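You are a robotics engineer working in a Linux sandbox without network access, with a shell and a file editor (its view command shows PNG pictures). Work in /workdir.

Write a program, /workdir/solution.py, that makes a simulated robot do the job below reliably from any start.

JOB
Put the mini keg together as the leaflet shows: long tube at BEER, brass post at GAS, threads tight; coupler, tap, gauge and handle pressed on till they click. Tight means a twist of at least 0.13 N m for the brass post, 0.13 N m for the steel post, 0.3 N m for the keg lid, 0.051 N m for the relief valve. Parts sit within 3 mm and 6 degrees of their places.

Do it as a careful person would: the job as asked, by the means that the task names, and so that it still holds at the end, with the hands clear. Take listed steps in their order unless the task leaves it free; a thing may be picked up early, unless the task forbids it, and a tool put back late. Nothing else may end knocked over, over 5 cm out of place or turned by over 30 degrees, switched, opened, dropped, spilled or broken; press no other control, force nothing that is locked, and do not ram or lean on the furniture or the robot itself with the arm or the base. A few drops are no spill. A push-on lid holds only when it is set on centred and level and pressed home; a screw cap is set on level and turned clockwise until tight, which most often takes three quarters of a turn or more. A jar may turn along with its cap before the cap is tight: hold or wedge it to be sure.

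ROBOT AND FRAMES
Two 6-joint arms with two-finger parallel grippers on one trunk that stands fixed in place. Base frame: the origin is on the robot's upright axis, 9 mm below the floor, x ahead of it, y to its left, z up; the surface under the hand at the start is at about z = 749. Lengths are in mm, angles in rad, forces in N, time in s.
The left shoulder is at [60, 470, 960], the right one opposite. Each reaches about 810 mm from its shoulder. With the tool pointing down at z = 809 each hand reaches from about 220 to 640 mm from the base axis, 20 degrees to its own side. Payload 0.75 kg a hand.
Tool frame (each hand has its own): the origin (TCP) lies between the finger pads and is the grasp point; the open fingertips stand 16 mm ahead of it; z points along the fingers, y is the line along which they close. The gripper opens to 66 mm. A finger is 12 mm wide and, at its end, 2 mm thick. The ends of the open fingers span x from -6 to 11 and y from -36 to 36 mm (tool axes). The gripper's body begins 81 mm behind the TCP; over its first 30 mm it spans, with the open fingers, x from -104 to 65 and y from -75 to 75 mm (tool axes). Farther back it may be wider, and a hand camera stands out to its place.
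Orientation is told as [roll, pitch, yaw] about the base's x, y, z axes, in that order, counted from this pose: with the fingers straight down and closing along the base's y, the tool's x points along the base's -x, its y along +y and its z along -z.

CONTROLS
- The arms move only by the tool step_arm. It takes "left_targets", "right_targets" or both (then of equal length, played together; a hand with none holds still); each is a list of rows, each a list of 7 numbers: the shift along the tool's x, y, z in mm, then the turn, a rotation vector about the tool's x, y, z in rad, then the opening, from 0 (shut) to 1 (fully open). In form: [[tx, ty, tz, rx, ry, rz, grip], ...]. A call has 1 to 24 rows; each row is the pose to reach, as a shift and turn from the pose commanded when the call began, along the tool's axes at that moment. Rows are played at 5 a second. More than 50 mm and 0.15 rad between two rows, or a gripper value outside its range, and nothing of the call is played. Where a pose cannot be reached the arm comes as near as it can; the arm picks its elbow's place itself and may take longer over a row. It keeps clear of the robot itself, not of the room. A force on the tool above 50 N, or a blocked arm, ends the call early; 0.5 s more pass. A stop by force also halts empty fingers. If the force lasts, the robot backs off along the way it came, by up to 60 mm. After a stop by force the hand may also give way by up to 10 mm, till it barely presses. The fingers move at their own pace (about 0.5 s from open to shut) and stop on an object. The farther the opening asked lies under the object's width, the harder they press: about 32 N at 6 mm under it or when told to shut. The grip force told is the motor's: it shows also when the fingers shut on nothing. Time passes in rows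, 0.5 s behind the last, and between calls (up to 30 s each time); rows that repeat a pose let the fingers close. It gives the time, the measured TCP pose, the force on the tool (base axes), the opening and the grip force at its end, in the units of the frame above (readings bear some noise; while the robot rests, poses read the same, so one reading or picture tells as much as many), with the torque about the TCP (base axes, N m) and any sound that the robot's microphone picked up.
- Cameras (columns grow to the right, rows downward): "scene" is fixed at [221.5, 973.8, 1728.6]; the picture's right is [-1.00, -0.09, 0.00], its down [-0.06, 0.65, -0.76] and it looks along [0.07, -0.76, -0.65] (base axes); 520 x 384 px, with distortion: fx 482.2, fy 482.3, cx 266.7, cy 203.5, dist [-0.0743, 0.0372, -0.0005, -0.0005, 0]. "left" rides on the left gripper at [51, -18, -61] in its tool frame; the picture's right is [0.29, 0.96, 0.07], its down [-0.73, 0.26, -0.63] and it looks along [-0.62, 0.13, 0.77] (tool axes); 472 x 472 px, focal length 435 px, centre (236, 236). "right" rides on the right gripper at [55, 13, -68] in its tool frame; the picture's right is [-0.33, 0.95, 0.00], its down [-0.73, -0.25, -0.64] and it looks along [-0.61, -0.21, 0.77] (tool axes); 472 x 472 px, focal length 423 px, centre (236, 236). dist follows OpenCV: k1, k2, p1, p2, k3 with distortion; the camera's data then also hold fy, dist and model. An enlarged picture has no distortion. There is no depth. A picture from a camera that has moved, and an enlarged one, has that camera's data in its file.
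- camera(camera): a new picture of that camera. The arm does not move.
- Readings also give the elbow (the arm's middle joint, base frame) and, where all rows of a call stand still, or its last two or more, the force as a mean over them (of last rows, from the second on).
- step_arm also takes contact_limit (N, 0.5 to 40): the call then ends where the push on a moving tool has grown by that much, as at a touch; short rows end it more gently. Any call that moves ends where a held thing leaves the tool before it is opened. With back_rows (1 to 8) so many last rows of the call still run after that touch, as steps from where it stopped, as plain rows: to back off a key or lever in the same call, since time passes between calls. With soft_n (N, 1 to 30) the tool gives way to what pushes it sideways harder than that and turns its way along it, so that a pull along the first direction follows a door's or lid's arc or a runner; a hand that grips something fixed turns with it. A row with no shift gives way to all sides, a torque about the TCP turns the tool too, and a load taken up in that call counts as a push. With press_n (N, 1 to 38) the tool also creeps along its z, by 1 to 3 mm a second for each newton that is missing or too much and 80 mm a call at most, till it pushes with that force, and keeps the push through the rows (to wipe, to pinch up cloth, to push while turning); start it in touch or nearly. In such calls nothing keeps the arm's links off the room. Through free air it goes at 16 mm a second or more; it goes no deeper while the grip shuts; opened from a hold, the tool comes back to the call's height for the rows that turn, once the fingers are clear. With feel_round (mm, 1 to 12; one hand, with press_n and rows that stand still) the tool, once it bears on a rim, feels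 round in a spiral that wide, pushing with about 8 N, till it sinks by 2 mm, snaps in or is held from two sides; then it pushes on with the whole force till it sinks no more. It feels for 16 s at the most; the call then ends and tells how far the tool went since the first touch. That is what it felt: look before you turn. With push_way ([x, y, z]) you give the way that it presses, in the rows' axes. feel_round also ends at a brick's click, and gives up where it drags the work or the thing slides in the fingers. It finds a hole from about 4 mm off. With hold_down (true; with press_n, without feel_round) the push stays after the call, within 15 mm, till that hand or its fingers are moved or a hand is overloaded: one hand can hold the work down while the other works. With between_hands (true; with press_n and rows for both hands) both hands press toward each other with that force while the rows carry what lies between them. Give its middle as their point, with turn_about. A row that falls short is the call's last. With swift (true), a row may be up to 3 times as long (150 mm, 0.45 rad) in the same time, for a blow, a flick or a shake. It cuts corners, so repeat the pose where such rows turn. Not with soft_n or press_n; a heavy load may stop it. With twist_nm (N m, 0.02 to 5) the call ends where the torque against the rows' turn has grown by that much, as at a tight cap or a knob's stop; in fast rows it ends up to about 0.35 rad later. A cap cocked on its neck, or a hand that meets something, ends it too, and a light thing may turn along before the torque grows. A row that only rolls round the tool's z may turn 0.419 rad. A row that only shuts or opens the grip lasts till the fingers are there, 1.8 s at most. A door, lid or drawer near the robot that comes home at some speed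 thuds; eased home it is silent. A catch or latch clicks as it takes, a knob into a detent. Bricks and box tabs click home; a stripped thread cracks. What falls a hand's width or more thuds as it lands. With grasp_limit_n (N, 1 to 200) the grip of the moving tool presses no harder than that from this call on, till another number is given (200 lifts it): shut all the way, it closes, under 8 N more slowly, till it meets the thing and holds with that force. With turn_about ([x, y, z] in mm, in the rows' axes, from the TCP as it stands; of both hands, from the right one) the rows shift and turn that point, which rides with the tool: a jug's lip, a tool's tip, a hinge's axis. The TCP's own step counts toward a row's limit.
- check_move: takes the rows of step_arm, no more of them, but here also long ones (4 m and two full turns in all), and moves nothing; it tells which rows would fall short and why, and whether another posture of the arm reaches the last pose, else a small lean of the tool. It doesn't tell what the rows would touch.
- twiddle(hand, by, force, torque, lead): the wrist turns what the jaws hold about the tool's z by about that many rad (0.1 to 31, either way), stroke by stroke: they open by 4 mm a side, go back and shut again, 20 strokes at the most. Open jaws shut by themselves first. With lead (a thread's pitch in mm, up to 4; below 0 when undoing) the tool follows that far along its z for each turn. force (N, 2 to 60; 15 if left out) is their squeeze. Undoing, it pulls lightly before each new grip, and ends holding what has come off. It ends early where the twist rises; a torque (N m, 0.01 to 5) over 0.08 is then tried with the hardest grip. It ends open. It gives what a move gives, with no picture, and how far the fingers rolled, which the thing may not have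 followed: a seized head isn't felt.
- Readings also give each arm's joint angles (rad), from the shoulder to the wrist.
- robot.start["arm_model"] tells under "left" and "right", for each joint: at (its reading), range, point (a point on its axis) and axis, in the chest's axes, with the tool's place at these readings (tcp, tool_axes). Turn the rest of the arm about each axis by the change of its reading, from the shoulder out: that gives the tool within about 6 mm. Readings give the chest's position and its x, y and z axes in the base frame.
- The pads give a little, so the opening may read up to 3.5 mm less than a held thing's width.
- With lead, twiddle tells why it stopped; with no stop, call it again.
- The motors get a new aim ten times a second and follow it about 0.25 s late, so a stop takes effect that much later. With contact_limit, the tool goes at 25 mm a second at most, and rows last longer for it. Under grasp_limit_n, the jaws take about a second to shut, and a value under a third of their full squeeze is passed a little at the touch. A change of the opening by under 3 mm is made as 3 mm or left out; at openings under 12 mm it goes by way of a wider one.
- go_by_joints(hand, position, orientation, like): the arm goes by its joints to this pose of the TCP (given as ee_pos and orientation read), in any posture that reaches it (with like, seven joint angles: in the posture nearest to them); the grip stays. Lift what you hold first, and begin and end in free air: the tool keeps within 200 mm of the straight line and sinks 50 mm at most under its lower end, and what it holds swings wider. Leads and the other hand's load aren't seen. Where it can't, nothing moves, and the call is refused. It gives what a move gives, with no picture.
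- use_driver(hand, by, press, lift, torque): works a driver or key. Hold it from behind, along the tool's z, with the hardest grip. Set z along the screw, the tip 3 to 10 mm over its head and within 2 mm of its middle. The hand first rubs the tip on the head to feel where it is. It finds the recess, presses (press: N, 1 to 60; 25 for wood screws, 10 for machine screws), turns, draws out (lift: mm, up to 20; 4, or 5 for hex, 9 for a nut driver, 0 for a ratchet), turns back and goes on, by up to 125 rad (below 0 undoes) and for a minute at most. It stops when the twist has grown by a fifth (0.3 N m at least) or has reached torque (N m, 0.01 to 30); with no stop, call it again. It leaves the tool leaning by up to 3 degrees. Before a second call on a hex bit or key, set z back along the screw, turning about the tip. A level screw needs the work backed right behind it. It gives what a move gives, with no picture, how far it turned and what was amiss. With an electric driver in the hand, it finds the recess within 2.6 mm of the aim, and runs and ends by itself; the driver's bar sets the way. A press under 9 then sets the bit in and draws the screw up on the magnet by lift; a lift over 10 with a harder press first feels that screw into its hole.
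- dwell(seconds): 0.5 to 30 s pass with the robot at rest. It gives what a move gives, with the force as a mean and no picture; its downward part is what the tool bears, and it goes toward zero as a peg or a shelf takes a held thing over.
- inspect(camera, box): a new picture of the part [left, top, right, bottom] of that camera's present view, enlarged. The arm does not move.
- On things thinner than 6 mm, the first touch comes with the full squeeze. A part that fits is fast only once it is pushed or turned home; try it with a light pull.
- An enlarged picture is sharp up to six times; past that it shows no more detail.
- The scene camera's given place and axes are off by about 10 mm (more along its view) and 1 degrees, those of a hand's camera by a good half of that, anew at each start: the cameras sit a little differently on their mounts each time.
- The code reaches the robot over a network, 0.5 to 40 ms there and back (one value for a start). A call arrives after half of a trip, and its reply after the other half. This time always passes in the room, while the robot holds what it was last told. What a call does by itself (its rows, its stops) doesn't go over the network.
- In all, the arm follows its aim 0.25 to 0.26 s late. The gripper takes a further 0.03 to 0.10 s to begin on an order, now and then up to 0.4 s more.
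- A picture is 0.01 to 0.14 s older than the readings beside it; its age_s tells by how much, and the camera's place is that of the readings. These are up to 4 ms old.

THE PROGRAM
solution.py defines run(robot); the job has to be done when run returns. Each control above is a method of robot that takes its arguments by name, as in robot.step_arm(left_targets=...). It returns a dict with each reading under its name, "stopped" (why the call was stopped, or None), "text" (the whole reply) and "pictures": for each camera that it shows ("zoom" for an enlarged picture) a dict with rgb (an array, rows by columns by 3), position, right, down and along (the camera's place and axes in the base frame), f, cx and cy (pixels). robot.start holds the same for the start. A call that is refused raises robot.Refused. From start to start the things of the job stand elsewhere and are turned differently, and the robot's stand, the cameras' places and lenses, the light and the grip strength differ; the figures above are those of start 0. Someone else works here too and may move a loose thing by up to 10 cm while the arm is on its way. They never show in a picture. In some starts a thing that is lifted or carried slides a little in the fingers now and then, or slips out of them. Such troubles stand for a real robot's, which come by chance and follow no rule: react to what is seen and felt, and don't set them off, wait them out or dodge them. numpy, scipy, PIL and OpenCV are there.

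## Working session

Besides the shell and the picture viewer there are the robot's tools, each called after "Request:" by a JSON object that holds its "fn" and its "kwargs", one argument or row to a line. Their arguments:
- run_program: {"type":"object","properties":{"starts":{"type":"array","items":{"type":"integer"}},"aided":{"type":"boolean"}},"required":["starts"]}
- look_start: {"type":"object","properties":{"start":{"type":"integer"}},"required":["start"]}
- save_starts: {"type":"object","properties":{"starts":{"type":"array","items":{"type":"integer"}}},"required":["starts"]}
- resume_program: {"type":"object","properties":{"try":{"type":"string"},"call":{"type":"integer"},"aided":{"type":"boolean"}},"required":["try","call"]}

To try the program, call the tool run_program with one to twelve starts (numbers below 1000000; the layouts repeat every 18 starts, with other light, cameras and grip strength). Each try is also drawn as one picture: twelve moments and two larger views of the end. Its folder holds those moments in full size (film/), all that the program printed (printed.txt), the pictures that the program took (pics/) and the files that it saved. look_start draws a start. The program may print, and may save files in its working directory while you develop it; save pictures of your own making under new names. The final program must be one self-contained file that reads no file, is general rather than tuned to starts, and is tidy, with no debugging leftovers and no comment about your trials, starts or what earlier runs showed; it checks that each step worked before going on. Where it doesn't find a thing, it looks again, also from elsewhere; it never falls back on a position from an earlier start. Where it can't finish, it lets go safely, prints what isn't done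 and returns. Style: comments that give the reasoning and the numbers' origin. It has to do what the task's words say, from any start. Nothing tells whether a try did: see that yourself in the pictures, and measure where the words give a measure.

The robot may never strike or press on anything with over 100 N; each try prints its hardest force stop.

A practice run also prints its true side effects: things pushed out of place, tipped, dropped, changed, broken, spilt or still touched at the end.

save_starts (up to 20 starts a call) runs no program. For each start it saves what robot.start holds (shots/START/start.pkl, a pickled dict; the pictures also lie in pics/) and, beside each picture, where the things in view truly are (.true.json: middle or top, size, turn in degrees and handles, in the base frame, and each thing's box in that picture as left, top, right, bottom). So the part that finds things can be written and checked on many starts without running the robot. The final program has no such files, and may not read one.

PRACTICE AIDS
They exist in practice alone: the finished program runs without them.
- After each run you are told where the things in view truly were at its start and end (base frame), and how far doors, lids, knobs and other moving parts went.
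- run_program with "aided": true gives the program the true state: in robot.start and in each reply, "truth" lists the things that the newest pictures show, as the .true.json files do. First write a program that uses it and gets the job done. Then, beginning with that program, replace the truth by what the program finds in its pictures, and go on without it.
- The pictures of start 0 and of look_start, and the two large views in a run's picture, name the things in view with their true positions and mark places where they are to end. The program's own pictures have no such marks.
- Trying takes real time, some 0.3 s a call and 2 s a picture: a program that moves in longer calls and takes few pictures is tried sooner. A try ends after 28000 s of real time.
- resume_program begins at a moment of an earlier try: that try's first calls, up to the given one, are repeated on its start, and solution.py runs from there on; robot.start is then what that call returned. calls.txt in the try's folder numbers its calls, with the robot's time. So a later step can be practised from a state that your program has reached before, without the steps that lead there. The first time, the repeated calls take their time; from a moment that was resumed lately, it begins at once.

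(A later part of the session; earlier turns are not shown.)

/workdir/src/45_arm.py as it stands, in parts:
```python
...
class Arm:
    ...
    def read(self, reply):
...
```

View /workdir/runs/073_start147/film.png

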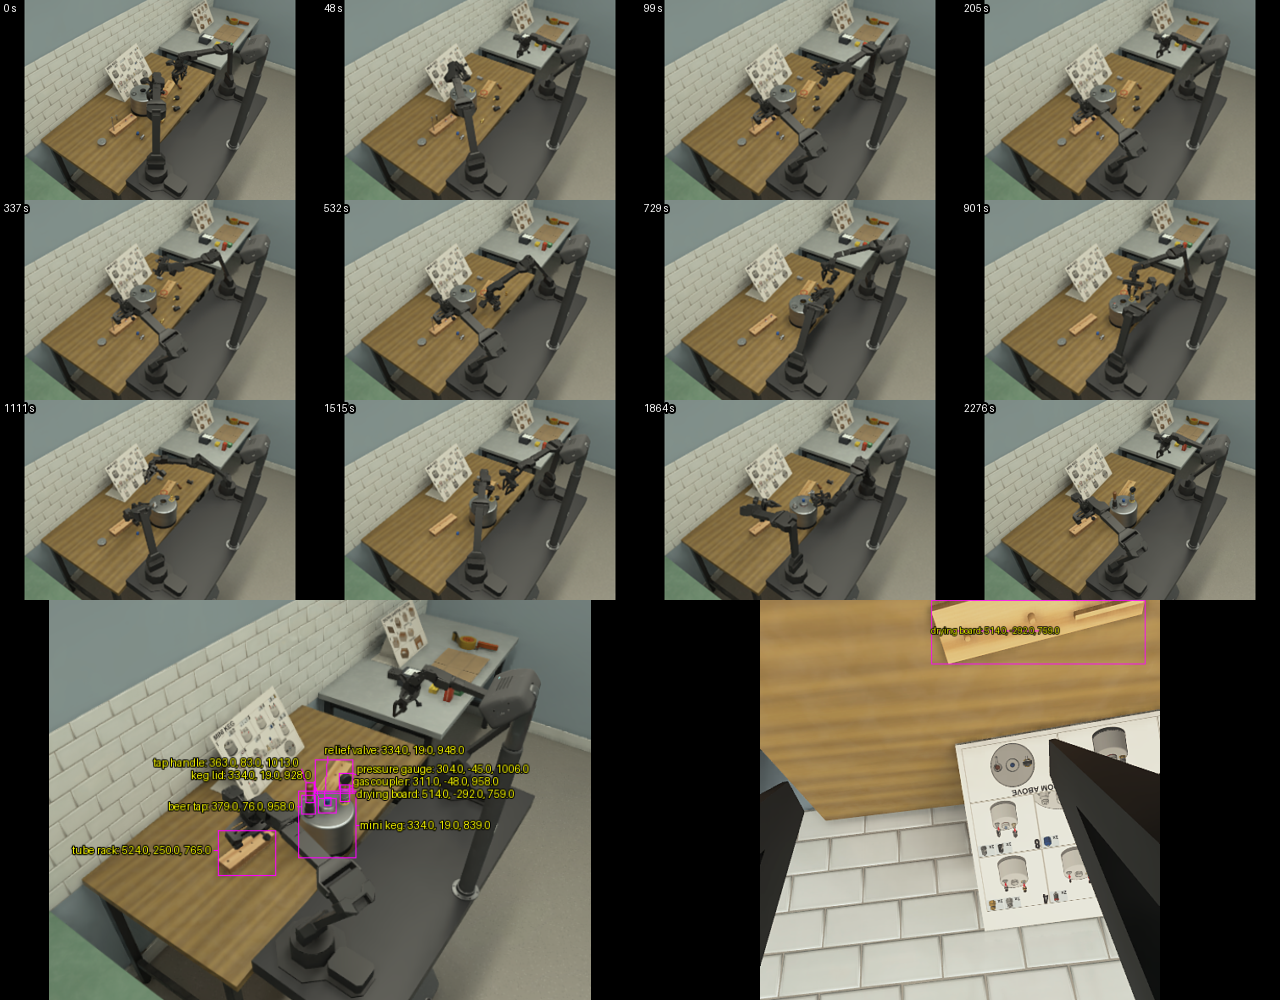

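```bash
cd /workdir; grep -n "no free way" -B62 -A28 src/45* | cut -d- -f2- ; grep -n "^def park" -A 16 src/* | cut -d- -f3-; grep -n "^def find_keg" -A 36 src/62* | cut -d- -f2-
```

```text
                break
            self.command = batch[-1]
        return self.reply["stopped"]

    def grip(self, opening, **options):
        self.opening = opening
        return self.step([self.ideal.tool(self.command)] * 2, **options)

    def balls(self, joints, opening=None, load=None):
        """Balls that cover gripper, load and arm in the postures."""
        elbow, wrist, T = self.chain.links(np.atleast_2d(joints))
        local = GRIPPER + GRIPPER_SPREAD * np.reshape(max(self.width, self.opening) if opening is None else opening, (-1, 1, 1))
        if load is not None:
            local = np.vstack([local[0], load])
        links = np.stack([elbow + (end - elbow) * share for end in (wrist, self.shoulder) for share in np.arange(0, 1, 0.17)], 1)
        return np.concatenate([carried(local, T), np.concatenate([links, np.full(links.shape[:2] + (1,), 40)], -1)], 1)

    def clearance(self, joints, ignore=(), opening=None, load=None, enough=60.0):
        """For each posture, how far the arm is from the room and from the other arm."""
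        balls = self.balls(joints, opening, load)
        gaps = self.room.clearance(balls, ignore, enough)
        for other in self.room.arms:
            if other is not self and other not in ignore:
                theirs = other.balls(other.joints)[0]
                near = balls[:, :, 1] * other.sign > (theirs[:, 1] * other.sign).min() - 110 - enough
                apart = np.full(near.shape, np.inf)
                apart[near] = (cdist(balls[near][:, :3], theirs[:, :3]) - theirs[:, 3]).min(1) - balls[near][:, 3]
                gaps = np.minimum(gaps, apart.min(1) - 30)  # the robot refuses to bring its arms much nearer than that
        return gaps

    def sweep(self, start, end, pace=1.0):
        """Postures evenly spaced in the joints, a row apart."""
        tools = self.chain.tool(np.linspace(start, end, 9))
        shift = norm(np.diff(tools[:, :3, 3], axis=0)).max() * 8
        turn = np.linalg.norm(np.diff(tools[:, :3, :3], axis=0), axis=(1, 2)).max() * 8 / np.sqrt(2)
        return np.linspace(start, end, int(max(shift / 40, turn / 0.13, np.abs(end - start).max() / 0.18) / pace) + 2)[1:]

    def route(self, goal, margin):
        """The legs of a free way to a posture: straight in the joints if it can be, else by way of postures higher up."""
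        load = carried(self.held.balls, self.held.in_hand) if self.held else None
        ends = np.array([self.joints, goal])
        end_places, end_gaps = self.chain.tool(ends)[:, :3, 3], self.clearance(ends, load=load)
        end_margins = np.minimum(end_gaps - 2, end_gaps / 2 + 4)

        def free(start, end):
            path = self.sweep(start, end)
            path = np.linspace(start, end, 2 * len(path) + 1)
            if outreach(path).min() < min(0.2, outreach(ends).min() - 0.01):
                return False
            # Near an end that is itself close to something, the margin grows with the distance from that end.
            away = norm(self.chain.tool(path)[:, None, :3, 3] - end_places)
            return np.all(self.clearance(path, load=load) >= np.minimum((end_margins + 0.2 * away).min(1), margin))

        chance = self.room.chance
        for attempt in np.roll(np.arange(300), -60 * self.balked):
            vias = ends + chance.normal(0, 0.004 * attempt ** 0.8, (2, 6)) * [1, 1, 1, 2, 2, 2]
            # Leaning the upper arm back lifts the hand.
            vias[:, 1] -= chance.uniform(0.5, 1) * min(0.07 + 0.03 * attempt, 0.8) / (1 + 3 * (attempt % 3 == 0))
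            way = legs([ends[0], *vias, goal] if attempt else ends)
            sound = leeway(vias).min() > 0 and np.abs(vias[:, 4]).min() > STRAIGHT_WRIST
            if (sound or not attempt) and all(free(*leg) for leg in way):
                return way
284:        raise NoWay(f"the {self.side} arm has no free way")

    def travel(self, goal, rest=2):
        try:
            way, pace = self.route(goal, 35), 1.0
        except NoWay:  # a narrow way is gone slowly, so that the arm cuts no corners
            way, pace = self.route(goal, 20), 0.35
        path, self.balked = [], True
        for start, end in way:
            if start[4] * end[4] < 0:
                self.drive(path)
                self.hop(self.command + end - start)
                path = []
            else:
                path += list(self.sweep(start, end, pace))
        self.drive(path, rest)
        self.balked = False

    def faces(self, point):
        """Whether a point lies in the camera's view, or just beside it, and not deep behind a finger."""
        view = Picture(self.lens, self.tool @ self.mount)
        cover_fingers(view, [self])
        around = np.clip(view.project(point + 10 * np.vstack([np.eye(3), -np.eye(3)])), 4, view.size - 5)
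        return np.all(np.abs(view.project(point) - view.centre) < 1.2 * view.centre) and view.shows(around).any()

    def look(self, point=None, span=0.0):
        """A picture, enlarged so as to show span mm round the point."""
        camera = self.tool @ self.mount
        full = self.lens["rgb"].shape[0]
src/62_looking.py:4:def park(arm):
    """Fold the arm back over its own side of the table, where the other never comes."""
    home = np.array([-0.15 * arm.sign, -0.55, 2.0, 0, 1.3, 0])
    if norm((arm.joints - home)[:3]) > 0.1:
        arm.travel(home, rest=0)


def other_arm(arm):
    return next(other for other in arm.room.arms if other is not arm)


def arms_near(room, point):
    return sorted(room.arms, key=lambda arm: norm(arm.shoulder - point))


def free_arm(room, point):
    """The nearer arm with an empty hand, once the other is out of its way."""
109:def find_keg(room):
    """Look at the keg where it was; if it is not there, search from farther and farther."""
    keg, beside = room.keg, None
    for far in (280, 400, 450, 500):
        arm = free_arm(room, keg.place)
        watch(arm, keg.place, 1.1, [keg, *room.fitted], beside, far)
        picture = arm.look(keg.place, far)
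        beside = (picture.eye - keg.place) * [1, 1, 0]
        fit = spot_keg(room, picture)
        if fit.score > 0.4:
            room.move_keg(pose(rz(heading(fit.T[:3, 0])), picture.on_level(picture.project(fit.T[:3, 3]), keg.place[2])))
        if refit_keg(room, [picture]):
            return
    raise Trouble("the keg is not found")


def close_ups(room, point, span, ignore, far):
    """Two pictures of a place, from directions as different as can be."""
    arm, pictures = free_arm(room, point), []
    for _ in range(2):
        watch(arm, point, 0.9, ignore, pictures[0].eye - point if pictures else None, far)
        pictures.append(arm.look(point, span))
    return pictures


def overlap(part, T, other, theirs):
    apart = cdist(apply(T, part.skin[::20]), apply(theirs, other.skin[::20]))
    return min(apart.min(0).mean(), apart.min(1).mean()) < 9


def allot(missing, finds):
    """Share out the places where something was seen among the missing parts, so that the fits add up best."""
    places = []
    for part, fit in sorted(finds, key=lambda find: -find[1].score):
        fits = next((fits for first, T, fits in places if overlap(part, fit.T, first, T)), {})
        if not fits:
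            places.append((part, fit.T, fits))
```

```bash
cd /workdir; cat src/70*; sed -n 1040,1200p runs/073_start143/calls.txt | awk '{printf "%s:%s ", $1,substr($4,1,2)}'; cat tools/raw.py
```

```text
# ---------------------------------------------------------------------------
# Setting a part on its seat, guided by both hand cameras.
# ---------------------------------------------------------------------------
HEADROOM = 18.0  # how high over its seat's mouth a part arrives
Sitting = collections.namedtuple("Sitting", "off height tilt spin")


def sitting(room, seat, T):
    """How far a part's axis is off the mouth of its seat, how high the part is (as in SEATS), and how it is turned."""
    local = inv(room.seat_pose(seat, seat.entry)) @ T
    place, axis = local[:3, 3], local[:3, 2]
    return Sitting(norm(np.cross(place, axis)), seat.entry + place[2] / room.scale, angle_between(axis, EZ), heading(local[:3, 0]))


def fit_seal(room, part, pictures):
    """The best fit of the seal round the neck, be it flat, cocked or hanging over the rim. Its colour tells which."""
    others = room.solids(room.keg.place, [part])
    starts = [room.seat_pose(part.seat, height) @ pose(rz(angle)) @ pose(ry(tilt), EX * off * room.scale)
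              for off, height, tilt in SEAL_SITS for angle in (SPINS[::2] if off else [0])]
    starts.sort(key=lambda T: -colour_match(pictures, part, T, others))
    fits = [refine(pictures, part.shape, T, spread(3, [0.08, 0.08, 0.3]), others) for T in starts[:8]]
    for fit in fits:
        fit.score *= ramp(colour_match(pictures, part, fit.T, others), 0, 0.75)
    best = max(fits, key=lambda fit: fit.score)
    log("  on seat", part.name, best.score, best.count, colour_match(pictures, part, best.T, others), np.array(sitting(room, part.seat, best.T)))
    return best


def fit_spin(part, pictures, found, upright, others):
    """A round body fits at any spin, so the barb, spout or dial has to fit by itself as well. Else try all spins."""
    def pointer(fit):
        body, *rest = part.shape
        own = fit_outline(pictures, rest, fit.T, spread(0.3, 0.002), [*others, body.placed(fit.T)], (2, 1.3, 1))
        return own.score * ramp(own.count, 0, 20)  # a few edges may match by chance

    if pointer(found) > 0.35:  # at the right spin it scores 0.38 or more
        return found
    fits = [fit_outline(pictures, part.shape, upright @ turn, spread(1, [0.03, 0.03, 0.3]), others, (12, 8, 5, 3, 2, 1.3, 1))
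            for turn in turns_about_z(np.arange(36) * np.pi / 18)]
    log("  spins tried", part.name, pointer(found), max(map(pointer, fits)))
    # Only their colours tell the dial's face from its back.
    return max(found, *fits, key=lambda fit: pointer(fit) * colour_match(pictures, part, fit.T, others) ** 2)


def fit_on_seat(room, part, pictures):
    """The best fit of a part anywhere between the mouth of its seat and home."""
    if part.name == "seal":
        return fit_seal(room, part, pictures)
    seat, best = part.seat, Fit(part.T)
    others = room.solids(room.seat_pose(seat, seat.entry)[:3, 3], [part])
    upright = pose(rz(sitting(room, seat, part.T).spin))
    lean = 0.01 if "tube" in part.name else 0.05
    for height in np.arange(seat.home, seat.entry + 2, 9):
        T = room.seat_pose(seat, height) @ upright
        pivot = lever(T[:3, 2] * part.length * ("tube" in part.name))  # of a tube, only the top shows
        fit = locate(pictures, part.shape, T, 6, pivot.T @ spread([1, 1, 4], [lean, lean, 0.3]) @ pivot, others)
        # The rim of an empty port looks like the flange of a tube 2 mm below its home.
        if fit.score > best.score and fit.count > 15 and sitting(room, seat, fit.T).height > seat.home - 1.2:
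            best = fit
        if best.score > 0.55:
            break
    if part.name in POINTED:
        height = sitting(room, seat, best.T).height if best.score > 0.28 else seat.home
        best = fit_spin(part, pictures, best, room.seat_pose(seat, height), others)
    log("  on seat", part.name, best.score, best.count, colour_match(pictures, part, best.T, others), np.array(sitting(room, seat, best.T)))
    return best


def unseated(room, part, how):
    """Count a part as loose again, to be picked up from where it was just seen. Gives the trouble to raise."""
    room.fitted.remove(part)
    part.done, part.perched = False, part in room.things
    return Trouble(f"the {part.name} {how}")


def seated(room, part, fit):
    """Whether the fit shows the part sitting so that it can be fastened."""
    sits = sitting(room, part.seat, fit.T)
    centred = sits.off < 13 if part.name == "seal" else sits.off < 3 and sits.tilt < 0.12
    return fit.score > 0.28 and sits.height < part.seat.loose + 2.5 and centred


def check_seat(room, part):
    """Measure how a fitted part sits, from above with the nearer arm and from the side with the other.

    One that is gone or sits wrongly, also at a second look from elsewhere, is loose again.
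    """
    middle = room.seat_pose(part.seat, max(part.seat.home + part.middle[2] / room.scale, 13))[:3, 3]
    near, far = arms_near(room, middle)
    beside, fits = None, []
    for _ in range(2):
        for arm in sorted(room.arms, key=lambda arm: norm(arm.eye - middle)):
            watch(arm, middle, 0.9 if arm is near else 0.4, [room.keg, part], beside)
            beside = (arm.eye - middle) * [1, 1, 0]
        fits.append(fit_on_seat(room, part, keg_views(room, far, middle, 110)))
        if seated(room, part, fits[-1]):
            part.T = fits[-1].T
            return sitting(room, part.seat, part.T)
        beside = rz(0.8) @ beside
    best = max(fits, key=lambda fit: fit.score)
    part.T = best.T
    if best.score < 0.28:
        room.forget(part)
    raise unseated(room, part, "does not sit on its seat")


def check_poppet(room, post, pictures):
    """The last chance to see that the poppet still stands, before the post covers it."""
    poppet = next(part for part in room.fitted if part.seat[:2] == ("poppet", post.seat.x))
    if not seated(room, poppet, fit_on_seat(room, poppet, pictures)):
        room.forget(poppet)
        raise unseated(room, poppet, "is not seen on its tube")


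def drop_seal(room, arm):
    """Lower the seal's far side beside the neck, and draw the pinched side just past the rim.

    It has to fall from there: a finger that went down inside it would drag it up again.
    """
    tool = shifted(arm.tool, -4.5 * EZ)
    arm.glide(tool)
    rim = apply(room.keg.T, EZ * NECK_HEIGHT * room.scale)
    pad = min((apply(tool, finger[:2]) - rim for finger in fingers(arm.width)), key=lambda edge: norm(edge.mean(0)[:2]))
    out = pad.mean(0) * [1, 1, 0]
    pull = min(NECK_RADIUS * room.scale + 1 - norm(out), 2)  # drawn farther, it springs back over the rim
    arm.aim(shifted(tool, unit(out) * pull + EZ * (1.1 - pad[:, 2].min())), PINCH, -EZ, 0.35)


def guide_on(room, part, move):
    """Bring a held part over its seat, measure and correct till it is in line, lower it and let it go."""
    seat, keg = part.seat, room.keg
    depth = (seat.entry - seat.loose) * room.scale
    slack = 10 if "tube" in seat.name else min(2.5, seat.entry - seat.loose)  # how far it may drop when it is let go
    play = 0.7 if "tube" in seat.name else 1.0 if seat.name == "seal" else 0.45  # how far off its seat's axis it goes on
    hover = 7 if seat.name == "long tube" else 3  # any lower, the port's hole would be taken for that tube's end
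    arm, watcher = move.arm, other_arm(move.arm)
    target, sits = inv(keg.T) @ move.target, None
    if seat.name == "seal":  # its far side goes over the neck first
        target = target @ pose(rot(0.1 * unit(np.cross(apply(move.grasp, PINCH), EZ))))
    for attempt in range(14):
        tool, origin = keg.T @ target @ inv(part.in_hand), part.in_hand[:3, 3]
        mouth = room.seat_pose(seat, seat.entry)[:3, 3]
        if sits and sits.height < seat.entry + 0.5:  # it is held up on the way in
            arm.line(shifted(arm.tool, EZ * ((seat.entry - sits.height) * room.scale + 12)), 6, 1)
        elif not sits or norm(difference(tool, arm.tool)[3:]) > 0.12:  # it is not there yet, or has swung in the fingers
            park(watcher)
            arm.travel(arm.reach(shifted(tool, EZ * (depth + HEADROOM)), move.postures[1]))
            watch(watcher, mouth + 5 * EZ, 0.4, [part, keg], (arm.eye - mouth) * [1, 1, 0])
        elif sits.off > play + 0.07 * attempt or sits.height > seat.entry + hover + 3:
            arm.aim(shifted(workable(arm, keg.T @ target, depth), EZ * (depth + hover)), origin, -EZ, 0.4)
        elif seat.name == "seal":
            drop_seal(room, arm)
            break
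        else:
            tried = tool
            # Where it meets a rim, it is lifted and tried again, and then a little to one side.
            for aside in np.array([0, 1, 1, 0]) * (0.55 + 0.07 * attempt):
                short = lower(arm, tried, origin, 1 if seat.name in THREADS or seat.name == "poppet" else 0)
                if short < slack:
                    break
                tried = shifted(tool, aside * direction(room.chance.uniform(0, 2 * np.pi), 0))
                arm.haul(shifted(tried, EZ * (short + 8)))
        pictures = keg_views(room, watcher, mouth + 10 * EZ, 70 + 2 * part.shape[0].r.max())
        fit_in_hand(room, arm, pictures)
        sits = sitting(room, seat, part.T)
        log("  sits", np.array(sits))
        if "post" in part.name and sits.height > seat.entry:
            check_poppet(room, part, pictures)
        if sits.height < seat.loose + slack and sits.off < max(slack, 2.5) and sits.tilt < 0.25 and seat.name != "seal":
            break
    else:
        raise Trouble(f"the {part.name} does not go on")
    room.fitted.append(part)
    let_go(arm)


def set_on(room, part):
    seat = part.seat
    turns = wrap(SPINS) if part.name in POINTED else [0]  # one that goes on turned is set right afterwards

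    def goals():
        return [(room.seat_pose(seat, seat.loose) @ pose(rz(turn)), 0.3 * abs(turn) + 0.5 * (abs(turn) > 0.1)) for turn in turns]

    bring(room, part, goals, (seat.entry - seat.loose) * room.scale + HEADROOM, guide_on)
1040:st 1041:go 1042:go 1043:go 1044:go 1045:go 1046:go 1047:go 1048:go 1049:go 1050:go 1051:st 1052:st 1053:go 1054:go 1055:go 1056:go 1057:go 1058:st 1059:st 1060:st 1061:st 1062:in 1063:in 1064:in 1065:in 1066:st 1067:st 1068:in 1069:st 1070:in 1071:st 1072:st 1073:in 1074:go 1075:go 1076:go 1077:go 1078:st 1079:st 1080:st 1081:st 1082:st 1083:in 1084:in 1085:in 1086:in 1087:go 1088:go 1089:in 1090:in 1091:in 1092:in 1093:go 1094:go 1095:go 1096:go 1097:in 1098:in 1099:in 1100:in 1101:go 1102:st 1103:st 1104:st 1105:st 1106:st 1107:st 1108:in 1109:in 1110:in 1111:in 1112:st 1113:st 1114:in 1115:go 1116:go 1117:go 1118:go 1119:st 1120:st 1121:go 1122:go 1123:go 1124:go 1125:go 1126:go 1127:go 1128:go 1129:go 1130:go 1131:go 1132:go 1133:go 1134:go 1135:st 1136:st 1137:st 1138:st 1139:in 1140:in 1141:in 1142:in 1143:st 1144:st 1145:st 1146:go 1147:go 1148:go 1149:go 1150:go 1151:go 1152:go 1153:go 1154:go 1155:go 1156:go 1157:go 1158:go 1159:go 1160:go 1161:go 1162:go 1163:st 1164:st 1165:st 1166:go 1167:st 1168:in 1169:in 1170:in 1171:in 1172:st 1173:st 1174:in 1175:in 1176:in 1177:in 1178:st 1179:st 1180:in 1181:in 1182:in 1183:in 1184:st 1185:st 1186:in 1187:in 1188:in 1189:in 1190:st 1191:st 1192:go 1193:st 1194:in 1195:st 1196:go 1197:st 1198:st 1199:in 1200:in #!/usr/bin/env python3
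"""raw.py RUNDIR cols size a-b[:step]... -> /tmp/m.png (pictures by call number, for runs without logs)"""
import sys,glob,os,cv2,numpy as np
d,cols,size=sys.argv[1],int(sys.argv[2]),int(sys.argv[3])
F={int(os.path.basename(f).split('_')[0]):f for f in glob.glob('/workdir/runs/%s/pics/*_zoom.png'%d)}
ns=[]
for a in sys.argv[4:]:
    a,_,st=a.partition(':'); r=list(map(int,a.split('-'))); ns+=[n for n in sorted(F) if r[0]<=n<=r[-1]][::int(st or 1)]
ims=[]
for n in ns:
    im=cv2.resize(cv2.imread(F[n])[::-1,::-1],(size,size),interpolation=cv2.INTER_AREA); cv2.putText(im,str(n),(2,12),0,.45,(0,255,255)); ims.append(im)
while len(ims)%cols: ims.append(ims[0]*0)
cv2.imwrite('/tmp/m.png',np.vstack([np.hstack(ims[i:i+cols]) for i in range(0,len(ims),cols)])); print(len(ns))
```

```bash
cd /workdir; python3 tools/raw.py 073_start143 4 330 1108-1111 1139-1142 1168-1171 1174-1177; grep -n "^PUSHES" -B3 -A3 src/25*; grep -n "^POINTED" src/25*; sed -n 14,108p src/62*
```

```text
3
122-THREADS = {"brass post": POST_THREAD, "steel post": POST_THREAD,
123-           "lid": (0.3, 9, (6, 55.6), (6, 55.6)), "valve": (0.051, 7, (5, 18.05), (5, 18.05))}
124-# Push fits: the height of the face that the fingertips press on, and how far they are open there, to clear a stud.
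125:PUSHES = {"coupler": (43.09, 13), "tap": (43.09, 13), "gauge": (53.64, 4), "handle": (62.93, 3)}
106:POINTED = ("coupler", "tap", "gauge")  # the parts whose spin shows in the leaflet's view from above

def arms_near(room, point):
    return sorted(room.arms, key=lambda arm: norm(arm.shoulder - point))


def free_arm(room, point):
    """The nearer arm with an empty hand, once the other is out of its way."""
    arm = next(arm for arm in arms_near(room, point) if not arm.held)
    park(other_arm(arm))
    return arm


def viewpoints(arm, point, elevation, ignore, beside, far):
    """Postures from which the camera sees the point, best at right angles to another line of sight."""
    room, other = arm.room, other_arm(arm)
    elevations = np.unique(np.clip(elevation + np.array([-0.45, -0.2, 0, 0.25, 0.55]), 0.15, 1.5))
    choices = np.array(list(itertools.product(far + np.array([0, 80, 180, 310]), SPINS, elevations)))
    rays = direction(choices[:, 1], choices[:, 2]).T
    sight = point + rays[:, None] * np.linspace(25, choices[:, 0], 25).T[..., None]
    sight = np.concatenate([sight, np.zeros(sight.shape[:2] + (1,))], -1)
    theirs = other.balls(other.joints)[0]
    gaps = np.minimum(room.clearance(sight, [*ignore, *room.unknown, "table"], 25.0),
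                      (cdist(sight[:, 1:].reshape(-1, 4)[:, :3], theirs[:, :3]) - theirs[:, 3]).reshape(len(sight), -1).min(1))
    costs = (25 - gaps) / 8 + choices[:, 0] / 300 + 2 * np.abs(choices[:, 2] - elevation) + room.whims(len(choices))
    if beside is not None:
        costs += 4 * (rays @ unit(beside)) ** 2
    rolls = turns_about_z(SPINS[::2]) @ inv(arm.mount)
    tools = np.array([aimed(arm, eye, point, 0) @ arm.mount for eye in sight[:, -1, :3]])[:, None] @ rolls
    joints = arm.chain.solutions(tools)
    costs = costs[:, None, None] + 0.25 * norm(joints - arm.joints)
    usable = (leeway(joints) > 0.08) & (np.abs(joints[..., 4]) > 0.4) & (outreach(joints) > 0.25)
    joints = joints[usable][np.argsort(costs[usable])]
    for first in range(0, len(joints), 100):
        clear = np.flatnonzero(arm.clearance(joints[first:first + 100], opening=WIDEST) > 40)
        if len(clear):
            yield joints[first + clear[0]]


def watch(arm, point, elevation, ignore, beside=None, far=170.0):
    arm.opening = WIDEST
    for joints in itertools.islice(viewpoints(arm, point, elevation, ignore, beside, far), 6):
        with contextlib.suppress(NoWay):
            return arm.travel(joints)
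    raise Trouble(f"the {arm.side} camera has no view of the work")


def calibrate(room):
    calibration, keg = Calibration(room), room.keg
    with room.unsurveyed():
        for arm in room.arms:
            park(arm)
            if not calibration.see_fingers(arm):
                watch(arm, np.array([350, room.chance.uniform(200, 500) * arm.sign, room.table]), 1.3, [], far=400)
                if not calibration.see_fingers(arm):  # against another background
                    raise Trouble(f"the {arm.side} camera does not see its fingers")
        for arm in room.arms:
            for x, y, elevation in ((450, 0, 1.0), (380, -150, 1.2), (380, 150, 1.2),
                                    (550, 0, 1.3), (450, 330, 1.1), (450, -330, 1.1)):  # together these views cover the table
                if not calibration.sightings[arm]:
                    guess = np.array([x, y, keg.place[2]]) if calibration.first_guess is None else keg.place + [0, y / 6, 0]
                    watch(arm, guess, elevation, [keg], far=430)
                    calibration.see_keg(arm, keg)
            if not calibration.sightings[arm]:
                raise Trouble("the keg is not found")
            for joints in calibration.views(arm, keg, 12):
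                with contextlib.suppress(Trouble):
                    arm.travel(joints)
                    calibration.see_keg(arm, keg)
            park(arm)
    misfit = calibration.residuals(calibration.values).std()  # about 0.8 when all is well
    log("cal", room.scale, room.table, keg.place, misfit, [len(s) for s in calibration.sightings.values()])
    if misfit > 1.8 or min(map(len, calibration.sightings.values())) < 9:
        raise Trouble("the views of the keg disagree")


def refit_keg(room, pictures, reach=8.0):
    """Follow the keg, which slides a little when it is worked on and may turn along with a thread. Gives whether it was seen."""
    keg, start = room.keg, room.keg.T
    pivot = room.seat_pose(room.at_work.seat, 0)[:3, 3] if room.at_work else keg.place
    best = Fit(start, 0.38)  # a right fit scores 0.4 or more, a wrong one 0.25 at most
    for turn in (0, -0.15, 0.15, -0.35, -0.55, -0.75, -0.95, -1.15):
        room.move_keg(turned_about(start, rz(turn), pivot))
        others = room.solids(keg.place, [keg])
        fit = locate(pictures, keg.shape, keg.T, reach, spread([reach, reach, 0.01], [1e-4, 1e-4, 0.08]), others)
        ports = fit_outline(pictures, keg.shape[1:], fit.T, spread(0.5, 0.002), others, (2, 1.3, 1))
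        if turn or ports.count:  # the round body fits at any heading, so the ports have to fit by themselves as well
            fit.score = min(fit.score, ports.score)
        log("  keg", fit.score, fit.count, difference(fit.T, start)[[0, 1, 5]])
        best = max(best, fit, key=lambda fit: fit.score)
        if best.score > 0.54:
            break
    room.move_keg(pose(rz(heading(best.T[:3, 0])), np.r_[best.T[:2, 3], start[2, 3]]))
    return best.count > 0
```

View /tmp/m.png

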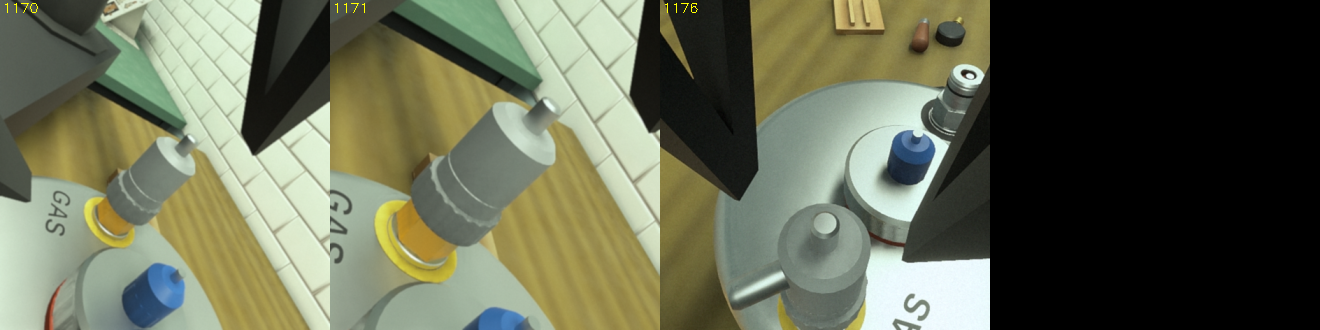

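```bash
cd /workdir; ls runs/073_start143/pics | grep png | sort -n | awk -F_ '$1>1060 && $1<1200 {printf "%s ", $1}'; python3 tools/raw.py 073_start143 4 330 1095-1169; grep -n "^def keg_views" -A 16 src/65*; grep -n '"coupler":' -A6 src/25* | head -30; ls runs/06[16]_*/log.txt | wc -l; grep -h -A200 "===== coupler" runs/066_start125/log.txt | grep -E "on seat|push|drag|TRUTH|=====" | sed -E 's/  */ /g' | head -30
```

```text
1070 1083 1100 1124 1125 1126 1127 1130 1132 1135 1145 1146 1147 1148 1151 1152 1153 1154 1159 1160 1161 1162 1170 1171 1172 1173 1176 20
125:def keg_views(room, watcher, point, span):
126-    """Two close pictures of a point on the keg, both set right by the keg itself.
127-
128-    The first is the watcher's. So is the second, from another side, if the other hand's camera is turned away.
129-    """
130-    keg = room.keg
131-
132-    def wide_and_near(arm):
133-        return arm.look((point + keg.place) / 2, 230), arm.look(point, span)
134-
135-    pairs, second = [wide_and_near(watcher)], other_arm(watcher)
136-    if not second.faces(point):
137-        with contextlib.suppress(Trouble):
138-            watch(watcher, point, 0.4, [keg, room.at_work], (watcher.eye - point) * [1, 1, 0])
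139-            second = watcher
140-        log("  second view")
141-    pairs.append(wide_and_near(second))
66:    "coupler": [socket_body("grey"), rod((0, -12, 31.46), (0, -28.64, 31.46), 4.35, 0.5, "steel")],
67-    "tap": [socket_body("black"), rod((0, -12, 32.63), (0, -36.78, 32.63), 3.82, 0, "steel"),
68-            rod((0, -36.78, 32.63), (0, -44.23, 18.09), 3.82, 0.5, "steel")],
69-    "gauge": [Solid([(4.4, 8, 0, "hole"), (4.4, 0, 1, "brass"), (8.19, 0, 0.7, "brass"), (8.19, 11.06, 0.7, "brass"),
70-                     (5.82, 11.06, 0, "brass"), (5.82, 16, 0, "brass")]),
71-              Solid([(0, -8.57, 0, "black"), (17.21, -8.57, 0.4, "black"), (19.1, -6.68, 0.4, "black"),
72-                     (19.1, 8.57, 1, "white"), (0, 8.57, 0, "white")], pose(rx(np.pi / 2), (0, 0, 34.54)))],
--
88:    "valve": [(0, 0), (90, 0)], "coupler": [(0, 0), (93.4, 20), (93.4, 160)], "tap": [(0, 0), (93.8, 14), (93.8, 166)],
89-    "gauge": [(0, 0), (90, 90), (90, -90)], "handle": [(0, 0), (86.4, 0)],
90-}
91-# Where the fingers may pinch a part: the height on its axis, the width there, and what speaks against it. The short
92-# tube's flange, the posts' hexagon and the gauge's rim and stem hold less steadily than the rest.
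93-POST_PINCHES = [(23.5, 18.3, 0), (7, 21, 1), (7, 23.8, 1)]
94-SOCKET_PINCHES = [(34, 26.45, 0), (26, 26.45, 0), (19.5, 26.45, 0), (7, 30.2, 0)]
--
99:    "coupler": SOCKET_PINCHES, "tap": SOCKET_PINCHES,
100-    "gauge": [(34.5, 17.14, 0), (34.5, 38.2, 0.3), (7.5, 16.4, 1)], "handle": [(35, 20.3, 0)],
101-}
102-SEAL_WALL = 25.6  # the soft seal stays round only if it is pinched by its wall, this far from its axis
103-# How the seal may come to sit on the neck: how far off its axis, how high, and how tilted (rad), by the shapes of both.
104-SEAL_SITS = [(0, 0, 0), (0, 9, 0), (3, 17, 0), (1, 6, 0.22), (1, 9, 0.27), (3, 9.5, 0.37), (8, 11, 0.45), (15, 11.5, 0.47),
105-             (25, 12, 0.5)]
--
125:PUSHES = {"coupler": (43.09, 13), "tap": (43.09, 13), "gauge": (53.64, 4), "handle": (62.93, 3)}
24
#1435 2052 ===== coupler
#1486 2114 on seat coupler 0.592 362.494 0.819 [ 0.226 17.414 0.001 -2.072]
#1486 2114 drag coupler left [-0.088 0.217 0. -0.001 0.001 2.072] 11 11 tilt 0.175
#1519 2160 on seat coupler 0.561 357.873 0.882 [ 0.197 17.296 0.004 0.012]
#1519 2160 push coupler left 1.054 0.0 [-1.032 0.64 0.949 -0.018 1.544 -2.619]
#1537 2186 on seat coupler 0.512 356.954 0.844 [ 0.167 16.407 0.009 0.028]
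#1538 2186 TRUTH coupler [([322.0, 10.0, 925.0], -77.0, 0, [897.0, 952.0])]
#1538 2186 TRUTH keg [([342.0, -51.0, 816.0], -77.0, 0, [734.0, 898.0])]
#1539 2189 ===== tap
#1601 2260 on seat tap 0.545 406.775 0.875 [ 0.4 17.309 0.004 -0.011]
#1601 2260 push tap right 0.692 0.0 [ 0.903 0.408 1.354 -0.102 1.404 2.215]
#1625 2292 on seat tap 0.574 422.222 0.989 [ 0.071 16.212 0.002 -0.016]
#1626 2292 TRUTH tap [([340.0, -117.0, 925.0], -78.0, 0, [897.0, 952.0])]
#1626 2292 TRUTH keg [([342.0, -51.0, 816.0], -77.0, 0, [734.0, 898.0])]
#1627 2294 ===== gauge
#1679 2396 on seat gauge 0.576 331.787 0.925 [ 0.179 59.882 0.012 2.614]
#1679 2396 drag gauge left [ 0.211 0.089 0. -0.016 0.004 -2.614] 14 14 tilt 0.0
#1717 2443 on seat gauge 0.551 302.42 0.885 [ 0.219 60.311 0.01 0.005]
#1717 2443 push gauge left 1.722 0.2 [-1.012 0.503 1.009 -0.083 1.432 0.285]
#1739 2468 on seat gauge 0.499 297.987 0.914 [ 0.156 59.253 0.007 0.011]
#1740 2468 TRUTH gauge [([328.0, 12.0, 969.0], -77.0, 0, [941.0, 996.0])]
#1740 2468 TRUTH keg [([342.0, -51.0, 816.0], -77.0, 0, [734.0, 898.0])]
#1741 2470 ===== handle
#1786 2520 on seat handle 0.668 259.046 0.942 [ 0.283 60.34 0.005 -2.888]
#1786 2520 push handle right 0.78 0.0 [ 0.904 0.389 1.167 -0.102 1.61 2.214]
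#1808 2551 on seat handle 0.685 235.123 0.933 [ 0.278 59.041 0.006 -2.888]
```

View /tmp/m.png

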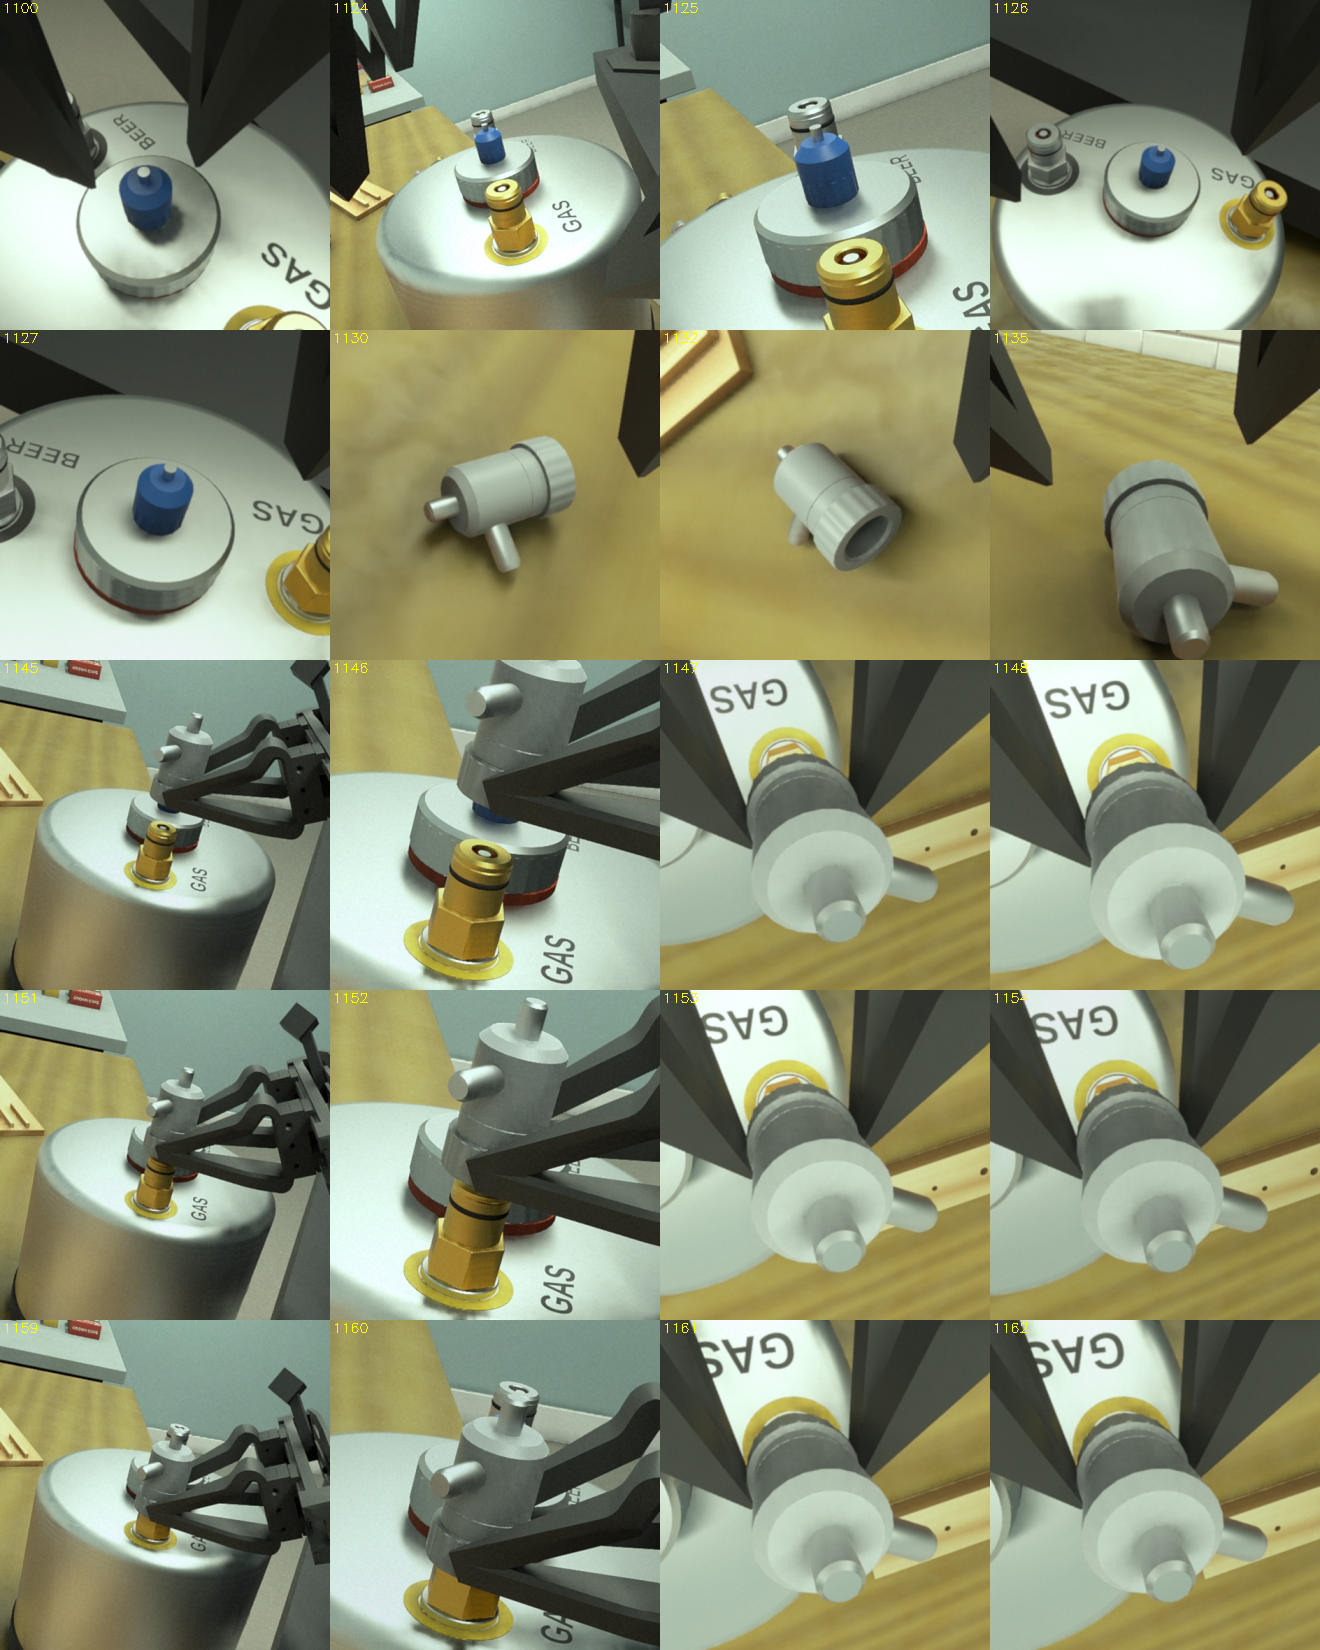

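```bash
cd /workdir; python3 tools/raw.py 073_start143 4 400 1200-1240; cat runs/073_start143/pics/1202_zoom.json | head -c 900; ls runs/073_start143/pics | grep -E "^12[0-3]" | tr '\n' ' '; sed -n 141,160p src/65*; grep -n "fast" src/45*
```

```text
12
{"position": [426.7, -120.0, 1002.5], "right": [0.6777, 0.3332, -0.6555], "down": [-0.2159, -0.762, -0.6106], "along": [-0.7029, 0.5553, -0.4445], "f": 478.3, "cx": 218.8, "cy": 218.8, "age_s": 0.046}1202_zoom.json 1202_zoom.png 1203_zoom.json 1203_zoom.png 1204_zoom.json 1204_zoom.png 1205_zoom.json 1205_zoom.png 121_zoom.json 121_zoom.png 1231_zoom.json 1231_zoom.png 1232_zoom.json 1232_zoom.png 1233_zoom.json 1233_zoom.png 1234_zoom.json 1234_zoom.png 1237_zoom.json 1237_zoom.png 1238_zoom.json 1238_zoom.png 1239_zoom.json 1239_zoom.png 123_zoom.json 123_zoom.png     pairs.append(wide_and_near(second))
    wide, near = zip(*pairs)
    if not (refit_keg(room, wide) or refit_keg(room, wide[:1])):
        raise Trouble("the keg is no longer where it was")
    for pair in pairs:
        # What is left of a camera's error shifts keg and part alike, so the keg tells it.
        own = fit_outline(pair, keg.shape, keg.T, spread(0.5, 0.002), room.solids(keg.place, [keg]), (5, 3, 2, 1.3, 1))
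        for picture in pair if own.score > 0.5 else ():
            picture.camera = keg.T @ inv(own.T) @ picture.camera
    return near


def put_down(room, part, move):
    arm = move.arm
    arm.travel(arm.chain.nearest(shifted(move.target, EZ * 30) @ inv(part.in_hand), move.postures[1]))
    pictures = [arm.look(part.centre, part.length + 50)]
    if abs(move.target[2, 2]) > 0.9:  # to be stood up it has to be upright, which one camera tells poorly
        with contextlib.suppress(Trouble):
            watch(other_arm(arm), part.centre, 0.5, [part], pictures[0].eye - part.centre)
            pictures.append(other_arm(arm).look(part.centre, part.length + 50))
63:            self.room.at_work.fast = True
```

View /tmp/m.png

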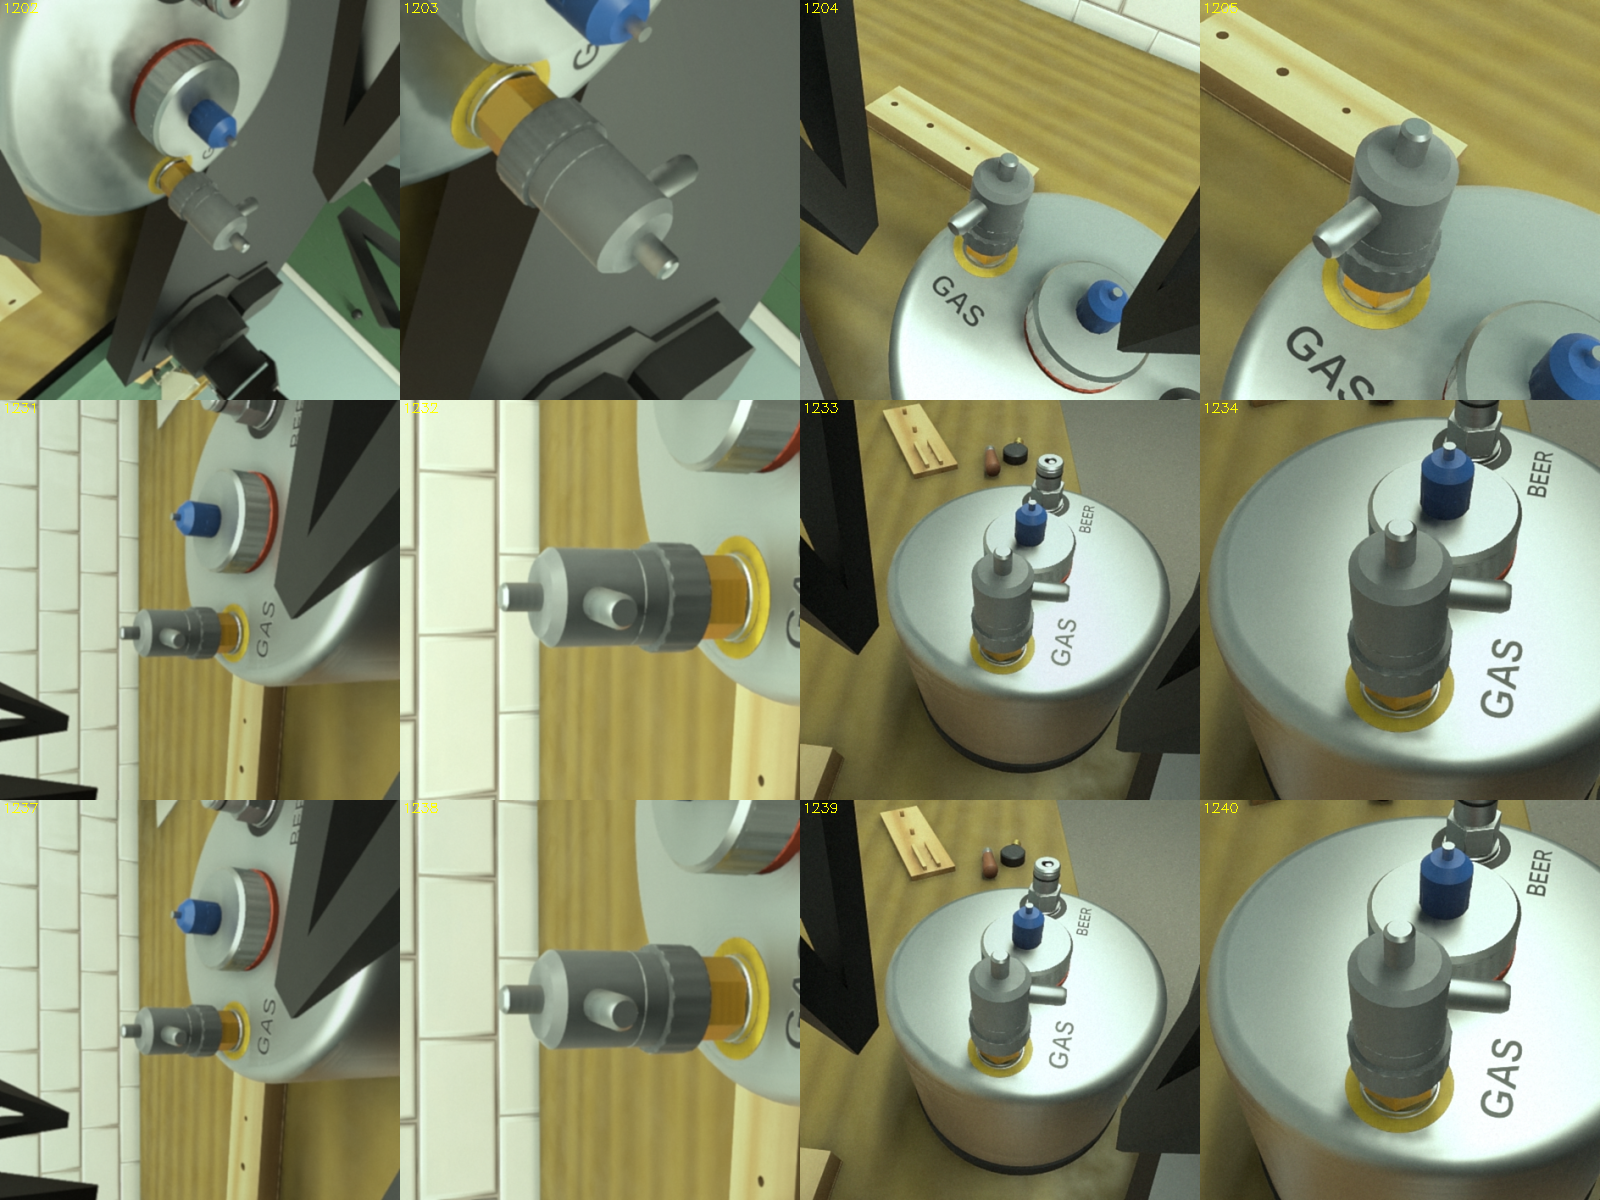

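```bash
cd /workdir; python3 - <<'E'
import glob,re,numpy as np
rows=[]
for f in sorted(glob.glob('runs/0[4-6]*/log.txt')):
    L=open(f).read().splitlines(); last={}; pend=None; bears=[]
    for i,l in enumerate(L):
        m=re.search(r'on seat (coupler|tap|gauge) (.*)',l)
        if m:
            n=[float(x) for x in re.findall(r'-?\d+\.?\d*(?:e-?\+?\d+)?',m.group(2))]
            if pend and pend[0]==m.group(1):
                b=np.array(bears) if bears else np.zeros((1,7))
                rows.append((abs(n[-1]-pend[1]),f[5:-8],pend[0],pend[1],n[-1],pend[2],len(bears),np.abs(b[:,1:3]).max())); pend=None
            last[m.group(1)]=n[-1]
        m=re.search(r' push (coupler|tap|gauge) (\w+) (\S+) (\S+)',l)
        if m and m.group(1) in last: pend=(m.group(1),last[m.group(1)],m.group(4)); bears=[]
        m=re.search(r' bear (.*)',l)
        if m and pend: bears.append([float(x) for x in re.findall(r'-?\d+\.?\d*(?:e-?\+?\d+)?',m.group(1))][:7])
rows.sort(reverse=True); print(len(rows), np.percentile([r[0] for r in rows],[50,75,90,95]))
for r in rows[:16]: print('%.3f'%r[0],*r[1:])
E
```

```text
190 [0.007   0.01375 0.022   0.02955]
0.121 047_start55 coupler 0.014 -0.107 0.0 8 0.583
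0.059 044_start37 coupler 0.018 0.077 0.0 8 0.777
0.051 047_start60 coupler -0.004 -0.055 0.0 4 1.155
0.049 044_start42 gauge -0.042 0.007 0.0 7 1.002
0.046 052_start65 gauge -0.001 -0.047 0.1 7 0.894
0.042 066_start119 tap -0.009 0.033 0.0 7 1.227
0.032 066_start123 coupler 0.009 -0.023 0.0 7 0.551
0.031 052_start78 coupler -0.015 0.016 0.0 7 0.594
0.031 051_start73 gauge -0.028 -0.059 0.0 2 0.512
0.030 044_start40 coupler 0.0 0.03 0.0 7 0.348
0.029 051_start67 gauge 0.011 -0.018 0.0 2 0.996
0.028 051_start71 gauge -0.022 -0.05 0.0 9 0.772
0.028 061_start87 gauge -0.007 0.021 0.0 7 1.042
0.027 052_start74 gauge 0.02 -0.007 0.0 2 0.397
0.025 047_start54 tap 0.014 -0.011 0.0 7 0.712
0.024 047_start59 tap 0.019 -0.005 0.0 0 0.0
```

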